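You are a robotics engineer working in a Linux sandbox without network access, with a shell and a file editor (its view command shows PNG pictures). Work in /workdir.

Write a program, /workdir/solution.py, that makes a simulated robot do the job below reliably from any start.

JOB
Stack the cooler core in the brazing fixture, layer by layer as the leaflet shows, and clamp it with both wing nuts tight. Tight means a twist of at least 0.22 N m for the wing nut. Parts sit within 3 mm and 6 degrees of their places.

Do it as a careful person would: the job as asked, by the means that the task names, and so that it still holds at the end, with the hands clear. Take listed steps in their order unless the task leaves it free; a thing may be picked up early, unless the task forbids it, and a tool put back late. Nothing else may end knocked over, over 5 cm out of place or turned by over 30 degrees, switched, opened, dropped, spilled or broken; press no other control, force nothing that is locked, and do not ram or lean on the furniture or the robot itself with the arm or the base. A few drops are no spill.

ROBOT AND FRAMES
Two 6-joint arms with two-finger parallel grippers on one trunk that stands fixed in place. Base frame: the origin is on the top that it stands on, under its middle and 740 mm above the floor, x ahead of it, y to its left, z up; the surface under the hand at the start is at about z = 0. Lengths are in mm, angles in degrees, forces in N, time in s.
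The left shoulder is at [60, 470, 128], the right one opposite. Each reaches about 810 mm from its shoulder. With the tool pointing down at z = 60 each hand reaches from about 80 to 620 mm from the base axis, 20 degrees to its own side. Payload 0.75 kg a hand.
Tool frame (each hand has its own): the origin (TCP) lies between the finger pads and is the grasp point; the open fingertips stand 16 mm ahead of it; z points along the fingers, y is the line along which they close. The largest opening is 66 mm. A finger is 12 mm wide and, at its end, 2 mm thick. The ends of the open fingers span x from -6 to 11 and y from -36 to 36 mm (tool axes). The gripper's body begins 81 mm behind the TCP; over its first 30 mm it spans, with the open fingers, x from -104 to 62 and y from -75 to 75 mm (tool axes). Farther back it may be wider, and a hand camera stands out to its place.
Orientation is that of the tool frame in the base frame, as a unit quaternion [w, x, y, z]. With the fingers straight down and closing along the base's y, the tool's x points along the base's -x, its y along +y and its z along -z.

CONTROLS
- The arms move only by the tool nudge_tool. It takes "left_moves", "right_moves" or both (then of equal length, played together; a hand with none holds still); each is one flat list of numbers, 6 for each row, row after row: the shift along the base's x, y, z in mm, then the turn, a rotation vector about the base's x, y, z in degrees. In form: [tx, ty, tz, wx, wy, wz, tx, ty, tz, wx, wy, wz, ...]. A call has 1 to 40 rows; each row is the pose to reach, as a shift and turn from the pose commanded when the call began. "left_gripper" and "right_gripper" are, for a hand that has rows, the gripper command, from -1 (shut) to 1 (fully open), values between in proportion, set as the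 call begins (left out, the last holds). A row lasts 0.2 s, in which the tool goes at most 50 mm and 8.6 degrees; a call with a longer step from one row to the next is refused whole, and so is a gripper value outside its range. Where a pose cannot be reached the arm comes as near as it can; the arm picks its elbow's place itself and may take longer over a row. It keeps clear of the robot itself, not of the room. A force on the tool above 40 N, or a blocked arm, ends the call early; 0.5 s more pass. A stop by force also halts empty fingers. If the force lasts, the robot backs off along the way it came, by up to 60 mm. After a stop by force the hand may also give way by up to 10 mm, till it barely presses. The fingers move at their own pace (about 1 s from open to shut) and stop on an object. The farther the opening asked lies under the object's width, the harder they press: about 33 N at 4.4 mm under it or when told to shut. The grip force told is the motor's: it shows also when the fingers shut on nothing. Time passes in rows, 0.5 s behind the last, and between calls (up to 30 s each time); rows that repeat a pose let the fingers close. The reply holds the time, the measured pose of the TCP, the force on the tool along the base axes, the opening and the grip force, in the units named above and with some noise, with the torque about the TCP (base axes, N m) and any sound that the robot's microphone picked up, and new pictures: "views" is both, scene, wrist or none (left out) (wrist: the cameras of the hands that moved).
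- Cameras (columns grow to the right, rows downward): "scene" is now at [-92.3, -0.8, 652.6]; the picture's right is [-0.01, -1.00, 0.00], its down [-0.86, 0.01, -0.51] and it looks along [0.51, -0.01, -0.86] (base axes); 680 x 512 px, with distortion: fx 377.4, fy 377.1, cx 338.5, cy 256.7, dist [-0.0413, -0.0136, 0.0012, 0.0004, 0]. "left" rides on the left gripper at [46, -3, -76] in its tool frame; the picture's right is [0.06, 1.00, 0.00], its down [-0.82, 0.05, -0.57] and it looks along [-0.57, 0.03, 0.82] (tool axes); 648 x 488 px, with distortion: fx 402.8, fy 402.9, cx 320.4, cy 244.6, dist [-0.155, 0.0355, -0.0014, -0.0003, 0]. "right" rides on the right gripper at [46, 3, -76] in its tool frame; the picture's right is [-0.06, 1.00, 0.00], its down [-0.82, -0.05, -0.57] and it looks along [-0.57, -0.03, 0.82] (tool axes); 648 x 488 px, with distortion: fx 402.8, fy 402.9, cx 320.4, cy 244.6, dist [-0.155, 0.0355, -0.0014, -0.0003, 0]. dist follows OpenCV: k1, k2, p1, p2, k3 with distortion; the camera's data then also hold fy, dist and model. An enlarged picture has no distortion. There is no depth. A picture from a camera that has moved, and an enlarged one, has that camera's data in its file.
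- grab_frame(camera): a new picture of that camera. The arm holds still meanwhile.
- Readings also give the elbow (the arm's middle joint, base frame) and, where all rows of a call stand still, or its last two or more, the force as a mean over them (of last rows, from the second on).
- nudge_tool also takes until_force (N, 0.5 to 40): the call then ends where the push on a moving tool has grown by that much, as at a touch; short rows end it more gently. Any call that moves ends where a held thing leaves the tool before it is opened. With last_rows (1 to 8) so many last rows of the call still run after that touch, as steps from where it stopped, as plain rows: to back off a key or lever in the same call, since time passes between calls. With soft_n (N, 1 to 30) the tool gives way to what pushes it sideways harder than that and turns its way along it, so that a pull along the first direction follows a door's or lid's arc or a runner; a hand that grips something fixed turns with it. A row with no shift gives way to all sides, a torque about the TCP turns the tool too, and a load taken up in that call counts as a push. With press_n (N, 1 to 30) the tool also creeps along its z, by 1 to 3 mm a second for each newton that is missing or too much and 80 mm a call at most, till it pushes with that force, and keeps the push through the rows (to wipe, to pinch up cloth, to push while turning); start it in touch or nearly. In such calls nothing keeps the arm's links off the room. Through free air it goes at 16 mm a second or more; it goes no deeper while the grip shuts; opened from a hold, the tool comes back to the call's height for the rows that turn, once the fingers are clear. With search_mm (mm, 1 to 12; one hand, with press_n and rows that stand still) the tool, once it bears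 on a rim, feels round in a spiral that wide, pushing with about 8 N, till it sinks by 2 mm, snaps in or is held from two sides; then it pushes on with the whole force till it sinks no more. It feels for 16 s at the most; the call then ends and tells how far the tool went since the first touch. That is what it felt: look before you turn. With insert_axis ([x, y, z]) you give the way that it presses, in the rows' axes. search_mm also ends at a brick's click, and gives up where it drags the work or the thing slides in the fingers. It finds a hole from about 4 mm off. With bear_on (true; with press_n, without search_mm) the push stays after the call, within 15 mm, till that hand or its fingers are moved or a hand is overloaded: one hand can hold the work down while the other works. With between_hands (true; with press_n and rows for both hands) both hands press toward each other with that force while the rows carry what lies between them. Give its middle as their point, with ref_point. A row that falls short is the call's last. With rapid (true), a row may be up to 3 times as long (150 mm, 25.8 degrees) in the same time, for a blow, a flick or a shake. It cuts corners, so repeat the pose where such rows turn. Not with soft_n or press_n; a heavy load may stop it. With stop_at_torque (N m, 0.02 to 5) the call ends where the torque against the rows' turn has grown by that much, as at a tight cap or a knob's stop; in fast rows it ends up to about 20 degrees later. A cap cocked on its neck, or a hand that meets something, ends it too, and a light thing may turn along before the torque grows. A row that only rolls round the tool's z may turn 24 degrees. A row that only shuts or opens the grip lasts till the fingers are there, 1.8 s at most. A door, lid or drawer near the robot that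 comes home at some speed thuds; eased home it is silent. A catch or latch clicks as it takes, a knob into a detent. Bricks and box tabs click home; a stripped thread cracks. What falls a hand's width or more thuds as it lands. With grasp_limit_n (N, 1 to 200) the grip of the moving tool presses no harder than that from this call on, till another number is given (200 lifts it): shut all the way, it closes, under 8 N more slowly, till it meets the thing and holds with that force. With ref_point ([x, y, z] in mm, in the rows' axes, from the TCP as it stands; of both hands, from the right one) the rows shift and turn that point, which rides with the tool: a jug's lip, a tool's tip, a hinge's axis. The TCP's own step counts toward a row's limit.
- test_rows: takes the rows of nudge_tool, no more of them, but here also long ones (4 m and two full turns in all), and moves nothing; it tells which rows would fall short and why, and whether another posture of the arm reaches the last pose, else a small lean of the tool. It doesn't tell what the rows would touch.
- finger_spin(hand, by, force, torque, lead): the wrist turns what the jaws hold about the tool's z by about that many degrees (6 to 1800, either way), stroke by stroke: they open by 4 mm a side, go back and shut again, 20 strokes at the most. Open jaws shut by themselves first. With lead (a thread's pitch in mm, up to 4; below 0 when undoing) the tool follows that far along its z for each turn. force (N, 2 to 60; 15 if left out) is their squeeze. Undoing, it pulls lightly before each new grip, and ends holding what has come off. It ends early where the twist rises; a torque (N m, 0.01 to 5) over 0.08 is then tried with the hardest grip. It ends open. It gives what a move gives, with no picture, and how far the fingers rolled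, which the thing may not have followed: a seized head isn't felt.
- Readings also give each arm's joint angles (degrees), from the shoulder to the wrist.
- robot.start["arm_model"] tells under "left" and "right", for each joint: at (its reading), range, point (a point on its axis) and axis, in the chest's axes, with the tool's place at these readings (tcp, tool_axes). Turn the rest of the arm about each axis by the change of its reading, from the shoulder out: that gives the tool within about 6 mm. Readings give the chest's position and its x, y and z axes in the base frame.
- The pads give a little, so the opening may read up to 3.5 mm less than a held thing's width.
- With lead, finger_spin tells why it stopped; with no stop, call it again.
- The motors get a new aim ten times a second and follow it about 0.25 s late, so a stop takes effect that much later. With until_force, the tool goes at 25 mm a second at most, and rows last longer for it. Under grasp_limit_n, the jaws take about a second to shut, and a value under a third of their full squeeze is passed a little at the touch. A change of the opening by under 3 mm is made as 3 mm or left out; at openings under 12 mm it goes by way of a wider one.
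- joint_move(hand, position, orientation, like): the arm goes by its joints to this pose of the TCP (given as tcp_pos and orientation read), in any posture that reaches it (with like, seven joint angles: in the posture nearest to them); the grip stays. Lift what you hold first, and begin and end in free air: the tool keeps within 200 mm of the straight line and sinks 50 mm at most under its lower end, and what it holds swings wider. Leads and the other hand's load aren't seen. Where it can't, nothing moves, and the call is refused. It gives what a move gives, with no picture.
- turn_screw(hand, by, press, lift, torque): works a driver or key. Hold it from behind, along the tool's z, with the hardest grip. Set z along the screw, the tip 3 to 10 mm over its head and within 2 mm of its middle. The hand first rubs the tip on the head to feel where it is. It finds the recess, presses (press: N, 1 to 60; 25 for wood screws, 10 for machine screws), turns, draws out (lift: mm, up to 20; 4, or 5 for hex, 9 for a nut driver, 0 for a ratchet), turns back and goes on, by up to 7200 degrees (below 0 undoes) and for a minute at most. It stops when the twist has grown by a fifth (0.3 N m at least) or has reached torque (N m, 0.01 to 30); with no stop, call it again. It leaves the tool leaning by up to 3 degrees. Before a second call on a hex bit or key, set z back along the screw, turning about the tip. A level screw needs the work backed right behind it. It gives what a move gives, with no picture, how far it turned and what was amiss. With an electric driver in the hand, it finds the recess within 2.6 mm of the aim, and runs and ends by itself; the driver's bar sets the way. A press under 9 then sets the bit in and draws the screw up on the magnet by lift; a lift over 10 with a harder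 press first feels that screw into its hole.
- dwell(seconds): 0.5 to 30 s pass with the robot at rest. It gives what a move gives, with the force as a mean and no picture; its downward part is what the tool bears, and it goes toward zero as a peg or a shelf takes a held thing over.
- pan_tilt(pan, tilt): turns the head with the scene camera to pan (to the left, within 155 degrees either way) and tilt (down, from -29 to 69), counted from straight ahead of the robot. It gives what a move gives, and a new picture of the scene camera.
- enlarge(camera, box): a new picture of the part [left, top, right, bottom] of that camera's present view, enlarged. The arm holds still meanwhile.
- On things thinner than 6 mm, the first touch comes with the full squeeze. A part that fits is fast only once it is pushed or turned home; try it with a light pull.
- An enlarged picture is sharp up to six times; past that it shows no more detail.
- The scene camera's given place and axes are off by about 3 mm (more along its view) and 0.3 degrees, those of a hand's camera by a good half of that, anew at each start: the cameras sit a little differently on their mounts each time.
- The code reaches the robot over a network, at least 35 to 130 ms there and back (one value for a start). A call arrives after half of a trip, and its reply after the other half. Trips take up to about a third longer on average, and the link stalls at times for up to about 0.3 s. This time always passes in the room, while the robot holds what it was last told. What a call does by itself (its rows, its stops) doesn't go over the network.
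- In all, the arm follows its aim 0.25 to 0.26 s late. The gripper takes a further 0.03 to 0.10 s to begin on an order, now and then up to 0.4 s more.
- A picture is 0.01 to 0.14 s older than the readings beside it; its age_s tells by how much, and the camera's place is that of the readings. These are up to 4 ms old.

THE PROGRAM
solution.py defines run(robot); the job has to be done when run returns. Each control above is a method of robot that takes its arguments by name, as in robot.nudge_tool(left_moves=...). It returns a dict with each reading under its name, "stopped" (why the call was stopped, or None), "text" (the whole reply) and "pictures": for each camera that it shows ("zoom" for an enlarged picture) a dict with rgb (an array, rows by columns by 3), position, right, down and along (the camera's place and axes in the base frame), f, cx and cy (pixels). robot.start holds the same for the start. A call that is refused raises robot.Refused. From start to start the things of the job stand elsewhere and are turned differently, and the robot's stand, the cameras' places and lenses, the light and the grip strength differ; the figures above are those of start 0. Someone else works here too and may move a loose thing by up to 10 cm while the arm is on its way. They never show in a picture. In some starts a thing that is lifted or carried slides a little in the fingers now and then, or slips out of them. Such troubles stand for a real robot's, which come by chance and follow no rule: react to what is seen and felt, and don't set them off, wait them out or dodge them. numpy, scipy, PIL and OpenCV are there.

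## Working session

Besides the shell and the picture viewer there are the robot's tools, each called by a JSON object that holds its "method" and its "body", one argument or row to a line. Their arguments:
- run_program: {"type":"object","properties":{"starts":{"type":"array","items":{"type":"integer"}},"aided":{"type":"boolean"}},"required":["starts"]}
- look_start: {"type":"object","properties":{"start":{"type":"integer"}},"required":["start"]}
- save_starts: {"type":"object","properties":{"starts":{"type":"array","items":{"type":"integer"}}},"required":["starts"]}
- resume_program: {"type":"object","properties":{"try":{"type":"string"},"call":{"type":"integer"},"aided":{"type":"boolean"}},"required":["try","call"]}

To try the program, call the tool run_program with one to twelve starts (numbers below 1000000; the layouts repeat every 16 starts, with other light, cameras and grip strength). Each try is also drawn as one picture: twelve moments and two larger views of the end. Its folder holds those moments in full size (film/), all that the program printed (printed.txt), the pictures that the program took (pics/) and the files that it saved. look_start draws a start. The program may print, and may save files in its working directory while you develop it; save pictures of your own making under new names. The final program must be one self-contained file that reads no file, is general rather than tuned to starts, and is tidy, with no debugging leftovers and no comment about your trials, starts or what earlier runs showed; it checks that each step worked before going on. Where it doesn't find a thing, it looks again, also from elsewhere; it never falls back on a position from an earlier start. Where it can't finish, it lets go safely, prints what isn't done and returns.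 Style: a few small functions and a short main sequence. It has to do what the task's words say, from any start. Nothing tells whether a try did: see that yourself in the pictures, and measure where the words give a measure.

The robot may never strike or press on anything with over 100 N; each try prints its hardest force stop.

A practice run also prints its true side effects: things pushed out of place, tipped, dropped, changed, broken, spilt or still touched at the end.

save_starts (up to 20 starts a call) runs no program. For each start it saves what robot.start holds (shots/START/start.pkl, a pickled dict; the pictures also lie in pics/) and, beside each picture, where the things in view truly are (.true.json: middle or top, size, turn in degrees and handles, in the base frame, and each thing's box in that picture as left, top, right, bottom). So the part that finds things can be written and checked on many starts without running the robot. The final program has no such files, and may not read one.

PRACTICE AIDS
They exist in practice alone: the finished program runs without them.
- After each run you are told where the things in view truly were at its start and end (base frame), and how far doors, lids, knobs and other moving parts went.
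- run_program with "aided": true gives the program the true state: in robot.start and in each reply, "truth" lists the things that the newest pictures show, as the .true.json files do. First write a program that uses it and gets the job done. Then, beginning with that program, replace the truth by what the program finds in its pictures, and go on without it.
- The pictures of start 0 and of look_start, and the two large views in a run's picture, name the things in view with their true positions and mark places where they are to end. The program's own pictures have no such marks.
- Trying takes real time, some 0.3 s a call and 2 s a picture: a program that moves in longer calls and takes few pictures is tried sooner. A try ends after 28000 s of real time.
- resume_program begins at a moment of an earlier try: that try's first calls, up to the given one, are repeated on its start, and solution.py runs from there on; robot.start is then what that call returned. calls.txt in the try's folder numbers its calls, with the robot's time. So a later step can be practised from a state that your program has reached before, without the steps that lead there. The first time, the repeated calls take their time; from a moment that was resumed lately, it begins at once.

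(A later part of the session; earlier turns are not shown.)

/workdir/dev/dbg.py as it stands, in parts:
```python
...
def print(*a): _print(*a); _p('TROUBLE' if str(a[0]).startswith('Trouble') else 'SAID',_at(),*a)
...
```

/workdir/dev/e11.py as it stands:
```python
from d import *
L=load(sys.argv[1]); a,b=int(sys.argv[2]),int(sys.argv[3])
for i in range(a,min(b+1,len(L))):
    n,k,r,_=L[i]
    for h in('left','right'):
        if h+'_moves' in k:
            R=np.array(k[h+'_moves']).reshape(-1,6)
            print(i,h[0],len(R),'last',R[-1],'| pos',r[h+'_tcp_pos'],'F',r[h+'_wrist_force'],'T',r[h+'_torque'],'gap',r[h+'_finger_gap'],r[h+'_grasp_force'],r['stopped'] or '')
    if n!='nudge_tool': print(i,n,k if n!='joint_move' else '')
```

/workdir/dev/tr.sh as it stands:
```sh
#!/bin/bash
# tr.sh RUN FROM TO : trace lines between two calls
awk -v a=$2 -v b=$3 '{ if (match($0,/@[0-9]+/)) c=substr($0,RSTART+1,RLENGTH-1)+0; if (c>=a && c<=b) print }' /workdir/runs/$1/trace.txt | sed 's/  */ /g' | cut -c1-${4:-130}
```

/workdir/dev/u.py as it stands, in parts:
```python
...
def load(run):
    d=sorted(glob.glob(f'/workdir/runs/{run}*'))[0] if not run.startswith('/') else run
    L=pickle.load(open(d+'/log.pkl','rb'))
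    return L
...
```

{"method": "run_program", "body": {
  "starts": [220,221,222,223,224,225,226,227,228,229,230,231]
}}

```text
start 220: the program ran to its end; ended at 1885 s after 877 calls; force stops 0; side effects: none; picture: runs/039_start220/film.png
truly, at the start (base frame, mm): thick side plate middle [491.0, -172.0, 15.0], turned -91.0 degrees; short bar middle [175.0, -158.0, 5.0], turned -7.0 degrees; short bar middle [126.0, 37.0, 5.0], turned 29.0 degrees; wide fin middle [318.0, 317.0, 5.0], turned 86.0 degrees; thin parting sheet middle [406.0, -170.0, 13.0], turned -91.0 degrees; long bar middle [509.0, 402.0, 5.0], turned 130.0 degrees; long bar middle [450.0, 218.0, 5.0], turned -85.0 degrees; narrow fin middle [397.0, 250.0, 5.0], turned -89.0 degrees; thin parting sheet middle [321.0, -168.0, 13.0], turned -91.0 degrees; short bar middle [570.0, 261.0, 5.0], turned -158.0 degrees; short bar middle [538.0, 133.0, 5.0], turned -120.0 degrees; wide fin middle [135.0, 275.0, 5.0], turned 80.0 degrees; thick side plate middle [236.0, -165.0, 15.0], turned -91.0 degrees; graphite block middle [463.0, 28.0, 5.0], turned 89.0 degrees; pressure bar middle [586.0, -17.0, 5.0], turned 102.0 degrees; wing nut middle [320.0, -303.0, 10.0], turned 37.0 degrees
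truly, at the end (base frame, mm): thick side plate middle [260.0, 70.0, 52.0], turned 89.0 degrees; short bar middle [260.0, 145.0, 22.0], turned -90.0 degrees; wide fin middle [260.0, 70.0, 45.0], turned -90.0 degrees; thin parting sheet middle [260.0, 70.0, 39.0], turned 90.0 degrees; long bar middle [238.0, 70.0, 33.0], turned -90.0 degrees; thin parting sheet middle [260.0, 71.0, 28.0], turned 90.0 degrees; short bar middle [260.0, 145.0, 45.0], turned -92.0 degrees; wide fin middle [260.0, 70.0, 22.0], turned -90.0 degrees; thick side plate middle [261.0, 71.0, 14.0], turned 90.0 degrees; graphite block middle [260.0, 71.0, 60.0], turned -90.0 degrees; pressure bar middle [260.0, 71.0, 70.0], turned -90.0 degrees; wing nut middle [260.0, 155.0, 85.0], turned -171.0 degrees; wing nut middle [260.0, -14.0, 85.0], turned 20.0 degrees; short threaded boss middle [245.0, 540.0, 12.0], turned 0.0 degrees; star knob middle [320.0, 540.0, 14.0], turned 0.0 degrees; foot plate middle [245.0, 622.0, 8.0], turned -90.0 degrees
Trouble: the left arm does not reach [543. 130.  35.].
Trouble: the left arm does not reach [543. 130.  36.].
The core is stacked and both wing nuts are tight.
calls 878 real 1708 s

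start 221: the program ran to its end; ended at 1110 s after 641 calls; force stops 0; side effects: none; picture: runs/039_start221/film.png
truly, at the start (base frame, mm): thick side plate middle [491.0, -207.0, 15.0], turned -84.0 degrees; short bar middle [556.0, -165.0, 5.0], turned -180.0 degrees; short bar middle [47.0, -151.0, 5.0], turned 20.0 degrees; wide fin middle [351.0, 287.0, 5.0], turned -80.0 degrees; thin parting sheet middle [406.0, -217.0, 13.0], turned -84.0 degrees; long bar middle [501.0, -38.0, 5.0], turned 42.0 degrees; long bar middle [163.0, 214.0, 5.0], turned 0.0 degrees; narrow fin middle [458.0, 313.0, 5.0], turned 89.0 degrees; thin parting sheet middle [322.0, -226.0, 13.0], turned -84.0 degrees; short bar middle [183.0, 115.0, 5.0], turned 9.0 degrees; short bar middle [220.0, 261.0, 5.0], turned 103.0 degrees; wide fin middle [150.0, 351.0, 5.0], turned 4.0 degrees; thick side plate middle [237.0, -236.0, 15.0], turned -84.0 degrees; graphite block middle [375.0, -15.0, 5.0], turned -85.0 degrees; pressure bar middle [434.0, 174.0, 5.0], turned 177.0 degrees; wing nut middle [374.0, -386.0, 10.0], turned -146.0 degrees
truly, at the end (base frame, mm): thick side plate middle [491.0, -207.0, 15.0], turned -84.0 degrees; short bar middle [556.0, -165.0, 5.0], turned -180.0 degrees; short bar middle [260.0, -6.0, 45.0], turned 90.0 degrees; wide fin middle [260.0, 69.0, 22.0], turned 90.0 degrees; thin parting sheet middle [261.0, 70.0, 39.0], turned 90.0 degrees; long bar middle [239.0, 70.0, 33.0], turned 90.0 degrees; wide fin middle [138.0, 354.0, 5.0], turned 3.0 degrees; thick side plate middle [260.0, 70.0, 15.0], turned 90.0 degrees; graphite block middle [375.0, -15.0, 5.0], turned -85.0 degrees; pressure bar middle [434.0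, 174.0, 5.0], turned 177.0 degrees; wing nut middle [374.0, -386.0, 10.0], turned -146.0 degrees; wing nut middle [456.0, -356.0, 10.0], turned -82.0 degrees; short threaded boss middle [245.0, 540.0, 12.0], turned 0.0 degrees; star knob middle [320.0, 540.0, 14.0], turned 0.0 degrees; foot plate middle [245.0, 622.0, 8.0], turned -90.0 degrees; tank lid middle [330.0, 630.0, 6.0], turned -90.0 degrees
Trouble: the left hand met something 27 mm too early.
Trouble: the left hand met something 29 mm too early.
Trouble: the left hand met something 30 mm too early.
Trouble: the left hand met something 27 mm too early.
Trouble: the left hand met something 10 mm too early.
Trouble: the left hand met something 10 mm too early.
Trouble: the left hand met something 13 mm too early.
Trouble: the left hand met something 9 mm too early.
Trouble: the wide fin slipped out of the left hand.
Giving up. Not done: lay a wide fin in layer 6; lay a short bar in layer 6; lay a thick plate in layer 7; lay a graphite block in layer 8; lay a pressure bar in layer 9; put the right wing nut on; put the left wing nut on; run the right wing nut down; tighten the left wing nut; tighten the right wing nut; check the left wing nut again.
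calls 642 real 1082 s

start 222: the program ran to its end; ended at 2086 s after 976 calls; force stops 0; side effects: none; picture: runs/039_start222/film.png
truly, at the start (base frame, mm): thick side plate middle [396.0, -228.0, 15.0], turned -93.0 degrees; short bar middle [328.0, -391.0, 5.0], turned -34.0 degrees; short bar middle [483.0, -202.0, 5.0], turned 57.0 degrees; wide fin middle [332.0, 305.0, 5.0], turned -90.0 degrees; thin parting sheet middle [311.0, -223.0, 13.0], turned -93.0 degrees; long bar middle [573.0, 386.0, 5.0], turned -137.0 degrees; long bar middle [547.0, 96.0, 5.0], turned 101.0 degrees; narrow fin middle [415.0, 333.0, 5.0], turned -78.0 degrees; thin parting sheet middle [226.0, -219.0, 13.0], turned -93.0 degrees; short bar middle [352.0, 175.0, 5.0], turned -111.0 degrees; short bar middle [431.0, 143.0, 5.0], turned -81.0 degrees; wide fin middle [197.0, 330.0, 5.0], turned -2.0 degrees; thick side plate middle [141.0, -214.0, 15.0], turned -93.0 degrees; graphite block middle [388.0, 31.0, 5.0], turned 89.0 degrees; pressure bar middle [494.0, 82.0, 5.0], turned -88.0 degrees; wing nut middle [467.0, -306.0, 10.0], turned -64.0 degrees
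truly, at the end (base frame, mm): thick side plate middle [260.0, 69.0, 52.0], turned 89.0 degrees; short bar middle [259.0, 145.0, 45.0], turned 90.0 degrees; wide fin middle [260.0, 69.0, 22.0], turned 90.0 degrees; thin parting sheet middle [260.0, 69.0, 39.0], turned 90.0 degrees; long bar middle [283.0, 69.0, 33.0], turned 90.0 degrees; long bar middle [237.0, 71.0, 33.0], turned -90.0 degrees; narrow fin middle [261.0, 69.0, 33.0], turned 90.0 degrees; thin parting sheet middle [260.0, 69.0, 28.0], turned 90.0 degrees; short bar middle [260.0, 146.0, 22.0], turned -91.0 degrees; wide fin middle [260.0, 69.0, 45.0], turned -90.0 degrees; thick side plate middle [259.0, 70.0, 14.0], turned 90.0 degrees; graphite block middle [260.0, 69.0, 60.0], turned -90.0 degrees; pressure bar middle [260.0, 70.0, 70.0], turned 90.0 degrees; wing nut middle [260.0, -15.0, 85.0], turned -106.0 degrees; wing nut middle [260.0, 155.0, 85.0], turned 68.0 degrees; short threaded boss middle [245.0, 540.0, 12.0], turned 0.0 degrees
Trouble: the thick plate slipped out of the right hand.
Trouble: the thin sheet slipped out of the right hand.
The core is stacked and both wing nuts are tight.
calls 977 real 1865 s

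start 223: the program ran to its end; ended at 2325 s after 1089 calls; force stops 0; side effects: none; picture: runs/039_start223/film.png
truly, at the start (base frame, mm): thick side plate middle [519.0, -190.0, 15.0], turned -94.0 degrees; short bar middle [361.0, -51.0, 5.0], turned 115.0 degrees; short bar middle [281.0, -290.0, 5.0], turned 108.0 degrees; wide fin middle [315.0, 344.0, 5.0], turned -82.0 degrees; thin parting sheet middle [434.0, -184.0, 13.0], turned -94.0 degrees; long bar middle [571.0, 311.0, 5.0], turned -79.0 degrees; long bar middle [505.0, 340.0, 5.0], turned 83.0 degrees; narrow fin middle [415.0, 262.0, 5.0], turned -88.0 degrees; thin parting sheet middle [349.0, -179.0, 13.0], turned -94.0 degrees; short bar middle [502.0, -13.0, 5.0], turned -110.0 degrees; short bar middle [429.0, -60.0, 5.0], turned 58.0 degrees; wide fin middle [128.0, 288.0, 5.0], turned 70.0 degrees; thick side plate middle [264.0, -173.0, 15.0], turned -94.0 degrees; graphite block middle [423.0, 62.0, 5.0], turned -91.0 degrees; pressure bar middle [587.0, 100.0, 5.0], turned -96.0 degrees; wing nut middle [479.0, -307.0, 10.0], turned 94.0 degrees
truly, at the end (base frame, mm): thick side plate middle [261.0, 69.0, 52.0], turned 90.0 degrees; short bar middle [260.0, 145.0, 22.0], turned 90.0 degrees; wide fin middle [261.0, 69.0, 45.0], turned 90.0 degrees; thin parting sheet middle [260.0, 69.0, 39.0], turned 90.0 degrees; long bar middle [238.0, 71.0, 33.0], turned 90.0 degrees; thin parting sheet middle [260.0, 70.0, 28.0], turned 90.0 degrees; short bar middle [260.0, 145.0, 45.0], turned -91.0 degrees; wide fin middle [261.0, 69.0, 22.0], turned -90.0 degrees; thick side plate middle [261.0, 70.0, 14.0], turned 90.0 degrees; graphite block middle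 [260.0, 69.0, 60.0], turned 90.0 degrees; pressure bar middle [260.0, 70.0, 70.0], turned -90.0 degrees; wing nut middle [260.0, 155.0, 85.0], turned -169.0 degrees; wing nut middle [260.0, -15.0, 85.0], turned 15.0 degrees; short threaded boss middle [245.0, 540.0, 12.0], turned 0.0 degrees; star knob middle [320.0, 540.0, 14.0], turned 0.0 degrees; foot plate middle [245.0, 622.0, 8.0], turned -90.0 degrees
Trouble: the left hand met something 6 mm too early.
Trouble: the left hand met something 6 mm too early.
Trouble: the left hand met something 6 mm too early.
Trouble: the jaws closed to 0 mm on the pressure bar.
The core is stacked and both wing nuts are tight.
calls 1090 real 1961 s

start 224: the program ran to its end; ended at 1870 s after 873 calls; force stops 0; side effects: none; picture: runs/039_start224/film.png
truly, at the start (base frame, mm): thick side plate middle [502.0, -165.0, 15.0], turned -90.0 degrees; short bar middle [570.0, -140.0, 5.0], turned 46.0 degrees; short bar middle [128.0, -176.0, 5.0], turned -37.0 degrees; wide fin middle [321.0, 310.0, 5.0], turned -93.0 degrees; thin parting sheet middle [417.0, -165.0, 13.0], turned -90.0 degrees; long bar middle [513.0, 241.0, 5.0], turned -87.0 degrees; long bar middle [474.0, 468.0, 5.0], turned 2.0 degrees; narrow fin middle [423.0, 344.0, 5.0], turned -109.0 degrees; thin parting sheet middle [332.0, -165.0, 13.0], turned -90.0 degrees; short bar middle [260.0, 240.0, 5.0], turned 16.0 degrees; short bar middle [414.0, 182.0, 5.0], turned -53.0 degrees; wide fin middle [119.0, 282.0, 5.0], turned -96.0 degrees; thick side plate middle [247.0, -165.0, 15.0], turned -90.0 degrees; graphite block middle [404.0, 48.0, 5.0], turned -90.0 degrees; pressure bar middle [499.0, 44.0, 5.0],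 turned -80.0 degrees; wing nut middle [387.0, -440.0, 10.0], turned 47.0 degrees
truly, at the end (base frame, mm): thick side plate middle [260.0, 70.0, 52.0], turned 90.0 degrees; short bar middle [261.0, 145.0, 45.0], turned -91.0 degrees; wide fin middle [261.0, 68.0, 45.0], turned 90.0 degrees; thin parting sheet middle [259.0, 70.0, 39.0], turned 90.0 degrees; long bar middle [238.0, 70.0, 33.0], turned 90.0 degrees; thin parting sheet middle [260.0, 70.0, 28.0], turned 90.0 degrees; short bar middle [260.0, 145.0, 22.0], turned 89.0 degrees; wide fin middle [260.0, 68.0, 22.0], turned 90.0 degrees; thick side plate middle [259.0, 69.0, 14.0], turned 90.0 degrees; graphite block middle [260.0, 69.0, 60.0], turned 90.0 degrees; pressure bar middle [260.0, 70.0, 70.0], turned 90.0 degrees; wing nut middle [260.0, 154.0, 85.0], turned -173.0 degrees; wing nut middle [260.0, -15.0, 85.0], turned 65.0 degrees; short threaded boss middle [245.0, 540.0, 12.0], turned 0.0 degrees; star knob middle [320.0, 540.0, 14.0], turned 0.0 degrees; foot plate middle [245.0, 622.0, 8.0], turned -90.0 degrees
The core is stacked and both wing nuts are tight.
calls 874 real 1702 s

start 225: the program ran to its end; ended at 1961 s after 881 calls; force stops 0; side effects: none; picture: runs/039_start225/film.png
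truly, at the start (base frame, mm): thick side plate middle [452.0, -215.0, 15.0], turned -90.0 degrees; short bar middle [378.0, -417.0, 5.0], turned 61.0 degrees; short bar middle [297.0, -396.0, 5.0], turned -128.0 degrees; wide fin middle [288.0, 302.0, 5.0], turned -83.0 degrees; thin parting sheet middle [367.0, -215.0, 13.0], turned -90.0 degrees; long bar middle [519.0, 333.0, 5.0], turned -152.0 degrees; long bar middle [438.0, 163.0, 5.0], turned -90.0 degrees; narrow fin middle [378.0, 288.0, 5.0], turned -94.0 degrees; thin parting sheet middle [282.0, -215.0, 13.0], turned -90.0 degrees; short bar middle [477.0, -94.0, 5.0], turned 65.0 degrees; short bar middle [400.0, -62.0, 5.0], turned 101.0 degrees; wide fin middle [145.0, 271.0, 5.0], turned -171.0 degrees; thick side plate middle [197.0, -215.0, 15.0], turned -90.0 degrees; graphite block middle [359.0, 52.0, 5.0], turned -80.0 degrees; pressure bar middle [505.0, 88.0, 5.0], turned 110.0 degrees; wing nut middle [431.0, -340.0, 10.0], turned 50.0 degrees
truly, at the end (base frame, mm): thick side plate middle [210.0, 20.0, 52.0], turned 90.0 degrees; short bar middle [210.0, 95.0, 45.0], turned 90.0 degrees; wide fin middle [210.0, 19.0, 45.0], turned 90.0 degrees; thin parting sheet middle [210.0, 19.0, 39.0], turned 90.0 degrees; long bar middle [189.0, 19.0, 33.0], turned 90.0 degrees; long bar middle [233.0, 20.0, 33.0], turned 90.0 degrees; narrow fin middle [211.0, 20.0, 33.0], turned 90.0 degrees; thin parting sheet middle [210.0, 21.0, 28.0], turned 90.0 degrees; short bar middle [211.0, 95.0, 22.0], turned 90.0 degrees; wide fin middle [211.0, 19.0, 22.0], turned 90.0 degrees; thick side plate middle [210.0, 19.0, 14.0], turned 90.0 degrees; graphite block middle [210.0, 20.0, 60.0], turned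 90.0 degrees; pressure bar middle [210.0, 21.0, 70.0], turned -90.0 degrees; wing nut middle [210.0, -65.0, 85.0], turned -165.0 degrees; wing nut middle [210.0, 105.0, 85.0], turned 6.0 degrees; star knob middle [270.0, 490.0, 14.0], turned 0.0 degrees
The core is stacked and both wing nuts are tight.
calls 882 real 1741 s

start 226: the program ran to its end; ended at 1273 s after 672 calls; force stops 1, the hardest at 47 N; side effects: none; picture: runs/039_start226/film.png
truly, at the start (base frame, mm): thick side plate middle [504.0, -233.0, 15.0], turned -85.0 degrees; short bar middle [78.0, -349.0, 5.0], turned -14.0 degrees; short bar middle [286.0, -401.0, 5.0], turned 139.0 degrees; wide fin middle [323.0, 276.0, 5.0], turned 95.0 degrees; thin parting sheet middle [420.0, -241.0, 13.0], turned -85.0 degrees; long bar middle [592.0, 223.0, 5.0], turned -108.0 degrees; long bar middle [181.0, 284.0, 5.0], turned -125.0 degrees; narrow fin middle [440.0, 222.0, 5.0], turned -87.0 degrees; thin parting sheet middle [335.0, -249.0, 13.0], turned -85.0 degrees; short bar middle [339.0, 13.0, 5.0], turned 19.0 degrees; short bar middle [555.0, 58.0, 5.0], turned 111.0 degrees; wide fin middle [93.0, 117.0, 5.0], turned 9.0 degrees; thick side plate middle [250.0, -256.0, 15.0], turned -85.0 degrees; graphite block middle [436.0, -19.0, 5.0], turned -62.0 degrees; pressure bar middle [111.0, -77.0, 5.0], turned 91.0 degrees; wing nut middle [454.0, -361.0, 10.0], turned -150.0 degrees
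truly, at the end (base frame, mm): thick side plate middle [138.0, -300.0, 3.0], turned 177.0 degrees; short bar middle [108.0, -412.0, 5.0], turned -11.0 degrees; wide fin middle [323.0, 276.0, 5.0], turned 95.0 degrees; thin parting sheet middle [261.0, -30.0, 39.0], turned 90.0 degrees; long bar middle [238.0, -29.0, 33.0], turned -90.0 degrees; short bar middle [261.0, 44.0, 22.0], turned 90.0 degrees; short bar middle [555.0, 58.0, 5.0], turned 111.0 degrees; wide fin middle [261.0, -31.0, 22.0], turned -90.0 degrees; thick side plate middle [260.0, -30.0, 15.0], turned 90.0 degrees; graphite block middle [436.0, -19.0, 5.0], turned -62.0 degrees; pressure bar middle [118.0, -77.0, 5.0], turned 97.0 degrees; wing nut middle [454.0, -361.0, 10.0], turned -150.0 degrees; wing nut middle [350.0, -499.0, 10.0], turned -125.0 degrees; foot plate middle [245.0, 522.0, 8.0], turned -90.0 degrees; short threaded boss middle [245.0, 440.0, 12.0], turned 0.0 degrees; star knob middle [320.0, 440.0, 14.0], turned 0.0 degrees
Trouble: the short bar is not where it was.
Trouble: the short bar is not where it was.
Trouble: the short bar is not where it was.
Trouble: the right arm was stopped: stopped in row 5 (right hand): the force on the tool passed its limit at 47 N (the readings are from after the stop); the commanded pose is now the measured one.
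Trouble: the short bar is not where it was.
Trouble: the short bar is not where it was.
Trouble: the short bar is not where it was.
Trouble: the short bar is not where it was.
Trouble: the short bar is not where it was.
Giving up. Not done: lay a short bar in layer 6; lay a wide fin in layer 6; lay a short bar in layer 6; lay a thick plate in layer 7; lay a graphite block in layer 8; lay a pressure bar in layer 9; put the right wing nut on; put the left wing nut on; run the right wing nut down; tighten the left wing nut; tighten the right wing nut; check the left wing nut again.
calls 673 real 1202 s

start 227: the program ran to its end; ended at 1987 s after 908 calls; force stops 0; side effects: none; picture: runs/039_start227/film.png
truly, at the start (base frame, mm): thick side plate middle [535.0, -147.0, 15.0], turned -82.0 degrees; short bar middle [478.0, -330.0, 5.0], turned -129.0 degrees; short bar middle [281.0, -352.0, 5.0], turned -155.0 degrees; wide fin middle [423.0, 132.0, 5.0], turned -98.0 degrees; thin parting sheet middle [451.0, -159.0, 13.0], turned -82.0 degrees; long bar middle [493.0, 300.0, 5.0], turned 95.0 degrees; long bar middle [460.0, 305.0, 5.0], turned -90.0 degrees; narrow fin middle [352.0, 362.0, 5.0], turned 35.0 degrees; thin parting sheet middle [367.0, -172.0, 13.0], turned -82.0 degrees; short bar middle [183.0, -302.0, 5.0], turned -87.0 degrees; short bar middle [381.0, -21.0, 5.0], turned -84.0 degrees; wide fin middle [106.0, 304.0, 5.0], turned 134.0 degrees; thick side plate middle [283.0, -185.0, 15.0], turned -82.0 degrees; graphite block middle [555.0, 159.0, 5.0], turned 88.0 degrees; pressure bar middle [496.0, 70.0, 5.0], turned -90.0 degrees; wing nut middle [361.0, -308.0, 10.0], turned -4.0 degrees
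truly, at the end (base frame, mm): thick side plate middle [260.0, 70.0, 52.0], turned -90.0 degrees; short bar middle [260.0, 145.0, 45.0], turned 90.0 degrees; wide fin middle [260.0, 69.0, 22.0], turned 90.0 degrees; thin parting sheet middle [260.0, 70.0, 39.0], turned 90.0 degrees; long bar middle [238.0, 69.0, 33.0], turned -90.0 degrees; long bar middle [283.0, 70.0, 33.0], turned 90.0 degrees; narrow fin middle [261.0, 70.0, 33.0], turned -90.0 degrees; thin parting sheet middle [260.0, 71.0, 28.0], turned 90.0 degrees; short bar middle [259.0, 146.0, 22.0], turned -90.0 degrees; wide fin middle [261.0, 69.0, 45.0], turned 90.0 degrees; thick side plate middle [260.0, 69.0, 14.0], turned 90.0 degrees; graphite block middle [260.0, 70.0, 60.0], turned 90.0 degrees; pressure bar middle [260.0, 71.0, 70.0], turned 90.0 degrees; wing nut middle [260.0, -15.0, 85.0], turned -170.0 degrees; wing nut middle [260.0, 155.0, 85.0], turned -109.0 degrees; short threaded boss middle [245.0, 540.0, 12.0], turned 0.0 degrees
The core is stacked and both wing nuts are tight.
calls 909 real 1801 s

start 228: the program ran to its end; ended at 2032 s after 949 calls; force stops 0; side effects: none; picture: runs/039_start228/film.png
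truly, at the start (base frame, mm): thick side plate middle [395.0, -172.0, 15.0], turned -94.0 degrees; short bar middle [371.0, -355.0, 5.0], turned -47.0 degrees; short bar middle [320.0, -293.0, 5.0], turned -81.0 degrees; wide fin middle [224.0, 379.0, 5.0], turned -101.0 degrees; thin parting sheet middle [311.0, -165.0, 13.0], turned -94.0 degrees; long bar middle [607.0, 332.0, 5.0], turned -151.0 degrees; long bar middle [410.0, 204.0, 5.0], turned -2.0 degrees; narrow fin middle [406.0, 346.0, 5.0], turned 91.0 degrees; thin parting sheet middle [226.0, -159.0, 13.0], turned -94.0 degrees; short bar middle [477.0, 335.0, 5.0], turned 47.0 degrees; short bar middle [119.0, -6.0, 5.0], turned -58.0 degrees; wide fin middle [152.0, 233.0, 5.0], turned -177.0 degrees; thick side plate middle [141.0, -152.0, 15.0], turned -94.0 degrees; graphite block middle [390.0, 79.0, 5.0], turned -111.0 degrees; pressure bar middle [490.0, 39.0, 5.0], turned -87.0 degrees; wing nut middle [460.0, -324.0, 10.0], turned -68.0 degrees
truly, at the end (base frame, mm): thick side plate middle [260.0, 70.0, 52.0], turned 90.0 degrees; short bar middle [259.0, 144.0, 45.0], turned 90.0 degrees; wide fin middle [260.0, 68.0, 22.0], turned 90.0 degrees; thin parting sheet middle [260.0, 70.0, 39.0], turned 90.0 degrees; long bar middle [237.0, 70.0, 33.0], turned -90.0 degrees; thin parting sheet middle [259.0, 69.0, 28.0], turned 90.0 degrees; short bar middle [260.0, 145.0, 22.0], turned 90.0 degrees; wide fin middle [260.0, 69.0, 45.0], turned 90.0 degrees; thick side plate middle [260.0, 70.0, 14.0], turned 90.0 degrees; graphite block middle [260.0, 70.0, 60.0], turned 90.0 degrees; pressure bar middle [260.0, 70.0, 70.0], turned 90.0 degrees; wing nut middle [260.0, -15.0, 85.0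], turned -110.0 degrees; wing nut middle [260.0, 154.0, 85.0], turned 9.0 degrees; short threaded boss middle [245.0, 540.0, 12.0], turned 0.0 degrees; star knob middle [320.0, 540.0, 14.0], turned 0.0 degrees; foot plate middle [245.0, 622.0, 8.0], turned -90.0 degrees
Trouble: the short bar is not where it was.
Trouble: the thin sheet slipped out of the right hand.
The core is stacked and both wing nuts are tight.
calls 950 real 1825 s

start 229: the program ran to its end; ended at 2491 s after 1191 calls; force stops 0; side effects: none; picture: runs/039_start229/film.png
truly, at the start (base frame, mm): thick side plate middle [564.0, -285.0, 15.0], turned -95.0 degrees; short bar middle [321.0, -383.0, 5.0], turned 76.0 degrees; short bar middle [79.0, -344.0, 5.0], turned -161.0 degrees; wide fin middle [311.0, 142.0, 5.0], turned -170.0 degrees; thin parting sheet middle [479.0, -278.0, 13.0], turned -95.0 degrees; long bar middle [572.0, 230.0, 5.0], turned -116.0 degrees; long bar middle [455.0, 229.0, 5.0], turned -106.0 degrees; narrow fin middle [380.0, 284.0, 5.0], turned -78.0 degrees; thin parting sheet middle [395.0, -270.0, 13.0], turned -95.0 degrees; short bar middle [106.0, 118.0, 5.0], turned 52.0 degrees; short bar middle [156.0, -85.0, 5.0], turned 54.0 degrees; wide fin middle [133.0, 301.0, 5.0], turned 18.0 degrees; thick side plate middle [310.0, -263.0, 15.0], turned -95.0 degrees; graphite block middle [389.0, -29.0, 5.0], turned -85.0 degrees; pressure bar middle [507.0, -60.0, 5.0], turned -97.0 degrees; wing nut middle [224.0, -350.0, 10.0], turned -117.0 degrees
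truly, at the end (base frame, mm): thick side plate middle [261.0, -33.0, 52.0], turned -90.0 degrees; short bar middle [262.0, 43.0, 45.0], turned 90.0 degrees; wide fin middle [262.0, -33.0, 45.0], turned 90.0 degrees; thin parting sheet middle [262.0, -33.0, 28.0], turned 90.0 degrees; long bar middle [240.0, -31.0, 33.0], turned 90.0 degrees; thin parting sheet middle [261.0, -33.0, 39.0], turned 90.0 degrees; short bar middle [262.0, 43.0, 22.0], turned 90.0 degrees; wide fin middle [262.0, -33.0, 22.0], turned -90.0 degrees; thick side plate middle [261.0, -33.0, 14.0], turned 90.0 degrees; graphite block middle [261.0, -33.0, 60.0], turned -90.0 degrees; pressure bar middle [261.0, -33.0, 70.0], turned -90.0 degrees; wing nut middle [262.0, 53.0, 85.0], turned -164.0 degrees; wing nut middle [262.0, -117.0, 85.0], turned -92.0 degrees; foot plate middle [245.0, 522.0, 8.0], turned -90.0 degrees; short threaded boss middle [245.0, 440.0, 12.0], turned 0.0 degrees; star knob middle [320.0, 440.0, 14.0], turned 0.0 degrees
Trouble: the jaws closed to 66 mm on the wide fin.
Trouble: the left hand met something 10 mm too early.
Trouble: the left hand met something 7 mm too early.
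Trouble: the left hand met something 5 mm too early.
Trouble: the left hand met something 9 mm too early.
Trouble: the left hand met something 6 mm too early.
Trouble: the left hand met something 4 mm too early.
Trouble: the left hand met something 4 mm too early.
Trouble: the graphite block slipped out of the right hand.
The core is stacked and both wing nuts are tight.
calls 1192 real 2087 s

start 230: the program ran to its end; ended at 2283 s after 1662 calls; force stops 0; side effects: none; picture: runs/039_start230/film.png
truly, at the start (base frame, mm): thick side plate middle [510.0, -206.0, 15.0], turned -92.0 degrees; short bar middle [523.0, 34.0, 5.0], turned -99.0 degrees; short bar middle [458.0, 39.0, 5.0], turned -176.0 degrees; wide fin middle [310.0, 337.0, 5.0], turned -78.0 degrees; thin parting sheet middle [425.0, -203.0, 13.0], turned -92.0 degrees; long bar middle [460.0, 278.0, 5.0], turned -87.0 degrees; long bar middle [550.0, 178.0, 5.0], turned 85.0 degrees; narrow fin middle [397.0, 341.0, 5.0], turned -87.0 degrees; thin parting sheet middle [340.0, -200.0, 13.0], turned -92.0 degrees; short bar middle [163.0, 253.0, 5.0], turned 60.0 degrees; short bar middle [169.0, 68.0, 5.0], turned 9.0 degrees; wide fin middle [205.0, 420.0, 5.0], turned 72.0 degrees; thick side plate middle [255.0, -197.0, 15.0], turned -92.0 degrees; graphite block middle [417.0, 121.0, 5.0], turned 2.0 degrees; pressure bar middle [604.0, 197.0, 5.0], turned 92.0 degrees; wing nut middle [248.0, -330.0, 10.0], turned -178.0 degrees
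truly, at the end (base frame, mm): thick side plate middle [260.0, 71.0, 52.0], turned 90.0 degrees; short bar middle [262.0, 145.0, 45.0], turned -90.0 degrees; wide fin middle [260.0, 69.0, 22.0], turned 90.0 degrees; thin parting sheet middle [260.0, 71.0, 39.0], turned 90.0 degrees; long bar middle [283.0, 71.0, 33.0], turned 90.0 degrees; long bar middle [238.0, 70.0, 33.0], turned -90.0 degrees; narrow fin middle [262.0, 69.0, 33.0], turned 90.0 degrees; thin parting sheet middle [261.0, 70.0, 28.0], turned 90.0 degrees; short bar middle [260.0, 146.0, 22.0], turned -90.0 degrees; wide fin middle [261.0, 69.0, 45.0], turned -90.0 degrees; thick side plate middle [261.0, 70.0, 14.0], turned 90.0 degrees; graphite block middle [261.0, 70.0, 60.0], turned -90.0 degrees; pressure bar middle [260.0, 71.0, 70.0], turned -90.0 degrees; wing nut middle [260.0, -15.0, 85.0], turned 12.0 degrees; wing nut middle [260.0, 155.0, 85.0], turned 71.0 degrees; short threaded boss middle [245.0, 540.0, 12.0], turned 0.0 degrees
Trouble: the long bar is not where it was.
Trouble: the thick plate does not lie in its place.
Trouble: the left hand met something 21 mm too early.
Trouble: the left hand met something 21 mm too early.
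The core is stacked and both wing nuts are tight.
calls 1663 real 2076 s

start 231: the program ran to its end; ended at 2152 s after 1024 calls; force stops 0; side effects: none; picture: runs/039_start231/film.png
truly, at the start (base frame, mm): thick side plate middle [436.0, -130.0, 15.0], turned -83.0 degrees; short bar middle [284.0, -291.0, 5.0], turned 142.0 degrees; short bar middle [323.0, -364.0, 5.0], turned -121.0 degrees; wide fin middle [322.0, 294.0, 5.0], turned -98.0 degrees; thin parting sheet middle [352.0, -139.0, 13.0], turned -83.0 degrees; long bar middle [529.0, 326.0, 5.0], turned 120.0 degrees; long bar middle [446.0, 318.0, 5.0], turned 92.0 degrees; narrow fin middle [400.0, 296.0, 5.0], turned -88.0 degrees; thin parting sheet middle [268.0, -149.0, 13.0], turned -83.0 degrees; short bar middle [429.0, -2.0, 5.0], turned 88.0 degrees; short bar middle [547.0, 211.0, 5.0], turned 2.0 degrees; wide fin middle [160.0, 264.0, 5.0], turned -3.0 degrees; thick side plate middle [183.0, -159.0, 15.0], turned -83.0 degrees; graphite block middle [377.0, 108.0, 5.0], turned -103.0 degrees; pressure bar middle [487.0, 91.0, 5.0], turned -89.0 degrees; wing nut middle [559.0, -355.0, 10.0], turned 47.0 degrees
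truly, at the end (base frame, mm): thick side plate middle [260.0, 70.0, 52.0], turned 90.0 degrees; short bar middle [261.0, 145.0, 45.0], turned -90.0 degrees; wide fin middle [259.0, 69.0, 45.0], turned 90.0 degrees; thin parting sheet middle [260.0, 71.0, 39.0], turned 90.0 degrees; long bar middle [239.0, 70.0, 33.0], turned -90.0 degrees; thin parting sheet middle [260.0, 70.0, 28.0], turned 90.0 degrees; short bar middle [260.0, 145.0, 22.0], turned 90.0 degrees; wide fin middle [261.0, 69.0, 22.0], turned 90.0 degrees; thick side plate middle [261.0, 71.0, 14.0], turned 90.0 degrees; graphite block middle [260.0, 71.0, 60.0], turned 90.0 degrees; pressure bar middle [260.0, 71.0, 70.0], turned -90.0 degrees; wing nut middle [260.0, 155.0, 85.0], turned -162.0 degrees; wing nut middle [260.0, -14.0, 85.0], turned 66.0 degrees; short threaded boss middle [245.0, 540.0, 12.0], turned 0.0 degrees; star knob middle [320.0, 540.0, 14.0], turned 0.0 degrees; foot plate middle [245.0, 622.0, 8.0], turned -90.0 degrees
Trouble: the graphite block does not lie in its place.
Trouble: the left hand met something 17 mm too early.
Trouble: the wing nut is not where it was.
The core is stacked and both wing nuts are tight.
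calls 1025 real 1891 s
```

```bash
cd /workdir/dev; grep -n "TROUBLE\|^==" ../runs/039_start221/trace.txt | cut -c1-100 | tail -22; ./tr.sh 039_start221 425 480 150
```

```text
138:== narrow fin @303 t570
156:== long bar @338 t638
186:== thin sheet @393 t747
203:== short bar @429 t818
220:== wide fin @460 t879
228:TROUBLE @492 t898 Trouble: the left hand met something 27 mm too early.
230:== wide fin @504 t908
239:TROUBLE @510 t924 Trouble: the left hand met something 29 mm too early.
241:== wide fin @522 t933
250:TROUBLE @528 t949 Trouble: the left hand met something 30 mm too early.
252:== wide fin @540 t959
261:TROUBLE @546 t974 Trouble: the left hand met something 27 mm too early.
263:== wide fin @558 t984
272:TROUBLE @564 t1001 Trouble: the left hand met something 10 mm too early.
274:== wide fin @576 t1011
283:TROUBLE @582 t1028 Trouble: the left hand met something 10 mm too early.
285:== wide fin @594 t1038
289:TROUBLE @597 t1050 Trouble: the left hand met something 13 mm too early.
294:== wide fin @609 t1055
298:TROUBLE @612 t1068 Trouble: the left hand met something 9 mm too early.
303:== wide fin @624 t1073
316:TROUBLE @635 t1100 Trouble: the wide fin slipped out of the left hand.
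 fit 81 @429 stack_part/head thin sheet q 0.87/215 s 0.82 x [-0.5 0.6 0. -0.1 0.1 0.1]
== short bar @429 t818
 take right short bar [ 47.1 -148. 0. ] yaw 20 hold [-3. 0. 1.5] lean 0 cost 0.1 to [260.1 -1.9 44. ] @429 t818
 fit 82 @432 take_bearings q 0.92/467 s 0.89 x [-0.9 0.2 0.7 0.1 -0.2 -0. ]
 lower z32 [-0.2 1.5 1.5 0.4 0. 0.1] @433
 fit 83 @434 look_at/hand short bar q 0.69/88 s 0.51 x [ 0.2 1.3 0.1 -0. 0. 0.1]
 top 10.1
 lower z2 [-0.3 1. 1.8 0.3 0. 0.3] @436
 trim z3 [-0.4 -0.1 0.1 0. 0.1 0.1] @437
 took gap 53.0 force 23.3 @438 t836
 fit 84 @442 check_grip/hand short bar q 0.96/114 s 0.96 x [-1.2 0.1 2.6 0. 1. -0. ]
 trim z99 [ 0.3 0.1 -0.5 -0.1 -0. -0.2] @444
 fit 85 @445 check_grip/hand short bar q 0.96/114 s 0.95 x [-0.1 0. 0.1 0.1 0.1 -0. ]
 fit 86 @445 check_aim/hand fixture q 0.95/295 s 0.84 x [-0.3 -0.8 0.6 -0. 0. 0.1]
 trim z100 [-0.5 0.4 0.3 0.1 0.2 -0. ] @449
 lower z42 [ 1. 0.1 1.9 -0. -0.4 0.1] @450
 trim z42 [-0.2 -0.6 1.2 -0.3 -0.2 0.1] @451
 fit 87 @460 stack_part/head short bar q 1.00/60 s 0.99 x [ 0.8 -0. -0. 0. 0.1 0.2]
== wide fin @460 t879
```

```bash
cd /workdir/dev; sed -n 220,318p ../runs/039_start221/trace.txt | sed 's/  */ /g' | cut -c1-150 | grep -v bearings; python3 e11.py 039_start221 460 492 | cut -c1-170 | grep -v test_rows
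```

```text
== wide fin @460 t879
 take left wide fin [149.4 354.3 0. ] yaw 4 hold [40. 0. 1.5] lean 0 cost 8.2 to [ 160. -100. 0.] @486 t879
 lower z32 [ 0.7 -0.9 0.4 -0.1 -0.1 0.1] @489
 fin 89 @490 look_at/hand wide fin True [ 0.4 -0. 0. 0. 0. -0.5]
 top 10.0
 @491 nudge_tool stopped: None left hand out of reach, approached as far as the arm can: row 1 (row 1: the arm would meet the robot's body; short by 9
 @492 nudge_tool stopped: None left hand out of reach, approached as far as the arm can: row 1 (row 1: the arm would meet the robot's body; short by 4
TROUBLE @492 t898 Trouble: the left hand met something 27 mm too early.
survey @504 t908 missing []
== wide fin @504 t908
 take left wide fin [149.4 354.3 0. ] yaw 4 hold [40. 0. 1.5] lean 0 cost 8.2 to [ 160. -100. 0.] @504 t908
 @507 nudge_tool stopped: None left hand out of reach, approached as far as the arm can: row 6 (row 6: the arm would meet the robot's body; short by 4
 lower z32 [ 0.1 0.5 -0.6 -0.1 0.4 -0. ] @507
 fin 91 @508 look_at/hand wide fin True [ 0. -0.4 0. 0. 0. 0. ]
 top 10.0
 @509 nudge_tool stopped: None left hand out of reach, approached as far as the arm can: row 1 (row 1: the arm would meet the robot's body; short by 1
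 @510 nudge_tool stopped: None left hand out of reach, approached as far as the arm can: row 2 (row 2: the arm would meet the robot's body; short by 5
TROUBLE @510 t924 Trouble: the left hand met something 29 mm too early.
survey @522 t933 missing []
== wide fin @522 t933
 take left wide fin [149.4 354.3 0. ] yaw 4 hold [40. 0. 1.5] lean 0 cost 8.2 to [ 160. -100. 0.] @522 t933
 @525 nudge_tool stopped: None left hand out of reach, approached as far as the arm can: row 6 (row 6: the arm would meet the robot's body; short by 8
 lower z32 [ 0.6 -0.1 0.1 -0.3 -0.3 0.2] @525
 fin 93 @526 look_at/hand wide fin True [ 0. -0.4 0. 0. 0. 0. ]
 top 10.0
 @527 nudge_tool stopped: None left hand out of reach, approached as far as the arm can: row 1 (row 1: the arm would meet the robot's body; short by 1
 @528 nudge_tool stopped: None left hand out of reach, approached as far as the arm can: row 3 (row 3: the arm would meet the robot's body; short by 8
TROUBLE @528 t949 Trouble: the left hand met something 30 mm too early.
survey @540 t959 missing []
== wide fin @540 t959
 take left wide fin [149.4 354.3 0. ] yaw 4 hold [40. 0. 1.5] lean 0 cost 8.2 to [ 160. -100. 0.] @540 t959
 @543 nudge_tool stopped: None left hand out of reach, approached as far as the arm can: row 4 (row 4: the arm would meet the robot's body; short by 5
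 lower z32 [ 1.5 1.2 2.8 -0.7 -0.6 0. ] @543
 fin 95 @544 look_at/hand wide fin True [ 0.4 -0.4 0. 0. 0. 0. ]
 top 10.0
 @545 nudge_tool stopped: None left hand out of reach, approached as far as the arm can: row 1 (row 1: the arm would meet the robot's body; short by 8
 @546 nudge_tool stopped: None left hand out of reach, approached as far as the arm can: row 4 (row 4: the arm would meet the robot's body; short by 9
TROUBLE @546 t974 Trouble: the left hand met something 27 mm too early.
survey @558 t984 missing []
== wide fin @558 t984
 take left wide fin [149.4 354.3 0. ] yaw 4 hold [40. 0. 1.5] lean 0 cost 8.2 to [ 160. -100. 0.] @558 t984
 @561 nudge_tool stopped: None left hand out of reach, approached as far as the arm can: row 4 (row 4: the arm would meet the robot's body; short by 9
 lower z32 [ 0.5 1.2 3.6 -1. -1. -0. ] @561
 fin 97 @562 look_at/hand wide fin True [ 0. -0.4 0. 0. 0. 0. ]
 top 10.0
 @563 nudge_tool stopped: None left hand out of reach, approached as far as the arm can: row 5 (row 5: the arm would meet the robot's body; short by 7
 @564 nudge_tool stopped: None left hand out of reach, approached as far as the arm can: row 9 (row 9: the arm would meet the robot's body; short by 5
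TROUBLE @564 t1001 Trouble: the left hand met something 10 mm too early.
survey @576 t1011 missing []
== wide fin @576 t1011
 take left wide fin [149.4 354.3 0. ] yaw 4 hold [40. 0. 1.5] lean 0 cost 8.2 to [ 160. -100. 0.] @576 t1011
 @579 nudge_tool stopped: None left hand out of reach, approached as far as the arm can: row 4 (row 4: the arm would meet the robot's body; short by 1
 lower z32 [-2. 6.7 7.3 0. 0.2 -0.1] @579
 fin 99 @580 look_at/hand wide fin True [-0.8 1.1 0. 0. 0. 0.5]
 top 10.0
 @581 nudge_tool stopped: None left hand out of reach, approached as far as the arm can: row 6 (row 6: the arm would meet the robot's body; short by 9
 @582 nudge_tool stopped: None left hand out of reach, approached as far as the arm can: row 10 (row 10: the arm would meet the robot's body; short by
TROUBLE @582 t1028 Trouble: the left hand met something 10 mm too early.
survey @594 t1038 missing []
== wide fin @594 t1038
 take left wide fin [149.4 354.3 0. ] yaw 4 hold [40. 0. 1.5] lean 0 cost 8.2 to [ 160. -100. 0.] @594 t1038
 @597 nudge_tool stopped: None left hand out of reach, approached as far as the arm can: row 3 (row 3: the arm would meet the robot's body; short by 6
TROUBLE @597 t1050 Trouble: the left hand met something 13 mm too early.
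 @598 nudge_tool stopped: None left hand out of reach, approached as far as the arm can: row 1 (row 1: the arm would meet the robot's body; short by 8
 @599 nudge_tool stopped: None left hand out of reach, approached as far as the arm can: row 1 (row 1: the arm would meet the robot's body; short by 3
 @600 nudge_tool stopped: None left hand out of reach, approached as far as the arm can: row 1 (row 1: the arm would meet the robot's body; short by 1
survey @609 t1055 missing []
== wide fin @609 t1055
 take left wide fin [149.4 354.3 0. ] yaw 4 hold [40. 0. 1.5] lean 0 cost 8.2 to [ 160. -100. 0.] @609 t1055
 @612 nudge_tool stopped: None left hand out of reach, approached as far as the arm can: row 4 (row 4: the arm would meet the robot's body; short by 1
TROUBLE @612 t1068 Trouble: the left hand met something 9 mm too early.
 @613 nudge_tool stopped: None left hand out of reach, approached as far as the arm can: row 1 (row 1: the arm would meet the robot's body; short by 7
 @614 nudge_tool stopped: None left hand out of reach, approached as far as the arm can: row 1 (row 1: the arm would meet the robot's body; short by 3
 @615 nudge_tool stopped: None left hand out of reach, approached as far as the arm can: row 1 (row 1: the arm would meet the robot's body; short by 1
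survey @624 t1073 missing []
== wide fin @624 t1073
 take left wide fin [149.4 354.3 0. ] yaw 4 hold [40. 0. 1.5] lean 0 cost 8.2 to [ 160. -100. 0.] @624 t1073
 @627 nudge_tool stopped: None left hand out of reach, approached as far as the arm can: row 6 (row 6: the arm would meet the robot's body; short by 4
 lower z32 [-4.2 -1.9 3.8 -0.3 -0.2 -0.1] @627
 fin 103 @628 look_at/hand wide fin True [-1.1 1.5 0. 0. 0. -0.5]
 top 10.0
 @629 nudge_tool stopped: None left hand out of reach, approached as far as the arm can: row 2 (row 2: the arm would meet the robot's body; short by 5
 @630 nudge_tool stopped: None left hand out of reach, approached as far as the arm can: row 8 (row 8: the arm would meet the robot's body; short by 4
 lower z2 [ 2.5 -7.5 0.7 1. 1.6 -0. ] @630
 trim z2 [ 10.4 -10.9 8.5 0.4 -0.8 0.1] @633
 took gap 53.0 force 9.6 @634 t1097
 @635 nudge_tool stopped: stopped in row 7 (left hand): the held thing left the tool; the commanded pose is now the measured one stopped in row 7 (lef
TROUBLE @635 t1100 Trouble: the wide fin slipped out of the left hand.
SAID @641 t1110 Giving up. Not done: lay a wide fin in layer 6; lay a short bar in layer 6; lay a thick plate in layer 7; lay a graphite block in laye
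460 enlarge {'camera': 'scene', 'box': [246, 229, 363, 318]}Traceback (most recent call last):
  File "/workdir/dev/e11.py", line 8, in <module>
    print(i,h[0],len(R),'last',R[-1],'| pos',r[h+'_tcp_pos'],'F',r[h+'_wrist_force'],'T',r[h+'_torque'],'gap',r[h+'_finger_gap'],r[h+'_grasp_force'],r['stopped'] or '')
                                             ~^^^^^^^^^^^^^^
KeyError: 'left_tcp_pos'
```

```bash
cd /workdir/dev; python3 - <<'E'
from d import *
L=load('039_start221')
for i in range(461,494):
    n,k,r,_=L[i]
    R=np.array(k.get('left_moves',k.get('right_moves',[0]*6))).reshape(-1,6)
    print(i,n,len(R),R[-1],r.get('left_tcp_pos',''),r.get('left_joint angles','') if n!='test_rows' else '',[l for l in r['text'].split('\n') if 'body' in l or n=='test_rows'][:1].__repr__()[:330])
E
```

```text
461 test_rows 6 [ -45.29 -161.58 -245.94   -1.64    1.93    5.  ]   ['every row is in reach']
462 test_rows 6 [ -47.39 -161.91 -245.08   -1.59   -2.79    4.93]   ['every row is in reach']
463 test_rows 6 [ -43.48 -161.27 -246.18   -1.7     6.73    5.04]   ['every row is in reach']
464 test_rows 6 [ -41.91 -161.01 -246.61   -1.77   11.58    5.05]   ['every row is in reach']
465 test_rows 6 [ -85.96 -166.15 -244.06    4.63    2.83    5.06]   ['every row is in reach']
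466 test_rows 6 [-113.32 -590.56 -245.16    5.83   -7.1  -224.33]   ['every row is in reach']
467 test_rows 6 [ -48.42 -161.39 -245.09  -16.36   -3.16 -174.02]   ['every row is in reach']
468 test_rows 6 [ -88.1  -166.18 -243.4     4.79   -1.83    4.71]   ['every row is in reach']
469 test_rows 6 [ -84.   -165.98 -244.11    4.51    7.54    5.39]   ['every row is in reach']
470 test_rows 6 [ -40.54 -160.81 -247.21   -1.86   16.46    5.05]   ['every row is in reach']
471 test_rows 6 [ -82.26 -165.73 -244.39    4.39   12.3     5.71]   ['every row is in reach']
472 test_rows 6 [ -66.01 -164.92 -244.      4.67    2.65    5.05]   ['every row is in reach']
473 test_rows 6 [-103.85 -167.24 -244.12    4.46    7.71    5.4 ]   ['every row is in reach']
474 test_rows 6 [ -68.11 -165.04 -243.29    4.8    -2.04    4.71]   ['every row is in reach']
475 test_rows 6 [ -62.71 -160.34 -243.12   -8.03    6.29    4.69]   ["left hand would fall short: row 6 (row 6: the arm would meet the robot's body; short by 4.0 mm and 0.0 degrees; no clear posture reaches the last pose from here; it does with the tool turned by [9.0, 12.0, -2.0] degrees about the base axes)"]
476 test_rows 6 [ -64.11 -164.69 -244.08    4.56    7.39    5.38]   ['every row is in reach']
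477 test_rows 6 [ -47.   -161.23 -245.14  -23.8    -3.31 -173.16]   ['every row is in reach']
478 test_rows 6 [ -70.44 -165.14 -242.98   -9.85    6.47 -174.1 ]   ['every row is in reach']
479 test_rows 6 [-102.05 -167.02 -244.37    4.34   12.43    5.72]   ['every row is in reach']
480 test_rows 6 [ -70.36 -164.97 -242.88    4.97   -6.68    4.35]   ['every row is in reach']
481 test_rows 6 [ -61.2  -160.11 -243.64   -8.05   11.14    4.42]   ["left hand would fall short: row 6 (row 6: the arm would meet the robot's body; short by 4.0 mm and 0.0 degrees; no clear posture reaches the last pose from here; it does with the tool turned by [-2.0, 15.0, -2.0] degrees about the base axes)"]
482 test_rows 6 [ -62.42 -164.42 -244.39    4.45   12.18    5.69]   ['every row is in reach']
483 test_rows 6 [ -39.34 -160.67 -247.94   -1.97   21.38    5.04]   ['every row is in reach']
484 test_rows 6 [ -88.56 -166.23 -242.75  -17.29    6.21 -173.2 ]   ['every row is in reach']
485 test_rows 6 [ -79.65 -161.36 -244.28   -8.18   16.1     4.14]   ["left hand would fall short: row 6 (row 6: the arm would meet the robot's body; short by 22.0 mm and 0.0 degrees; no clear posture reaches the last pose from here; it does with the tool turned by [9.0, 12.0, -4.0] degrees about the base axes)"]
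486 test_rows 6 [ -80.73 -165.44 -244.86    4.28   17.1     6.01]   ['every row is in reach']
487 nudge_tool 13 [ -19.74 -178.08 -119.54   -2.45    1.44    4.64] [209.8, 340.7, 140.4] [40.1, -30.0, 0.0, 135.0, 0.7, 73.1, 47.6] []
488 grab_frame 1 [0 0 0 0 0 0]   []
489 nudge_tool 11 [-18.68   9.59 -93.99   0.05   0.03   0.37] [191.6, 349.9, 46.1] [41.7, -24.2, 0.0, 151.1, 0.9, 51.0, 49.2] []
490 grab_frame 1 [0 0 0 0 0 0]   []
491 nudge_tool 5 [  0.6   -0.33 -11.95   0.03  -0.06  -0.45] [192.2, 349.1, 42.7] [41.6, -23.5, 0.0, 151.5, 0.9, 49.7, 49.1] ["left hand out of reach, approached as far as the arm can: row 1 (row 1: the arm would meet the robot's body; short by 9.0 mm and 1.0 degrees)"]
492 nudge_tool 10 [ -1.35   1.77 -20.8    0.33   0.24  -0.13] [192.0, 349.3, 42.3] [41.6, -23.4, 0.0, 151.5, 0.9, 49.7, 49.1] ["left hand out of reach, approached as far as the arm can: row 1 (row 1: the arm would meet the robot's body; short by 4.0 mm and 1.0 degrees)"]
493 nudge_tool 12 [  0.51  -2.32 100.51  -0.37   0.06   0.09] [192.3, 346.6, 140.6] [42.0, -33.7, 0.0, 137.3, 1.0, 74.6, 49.8] []
```

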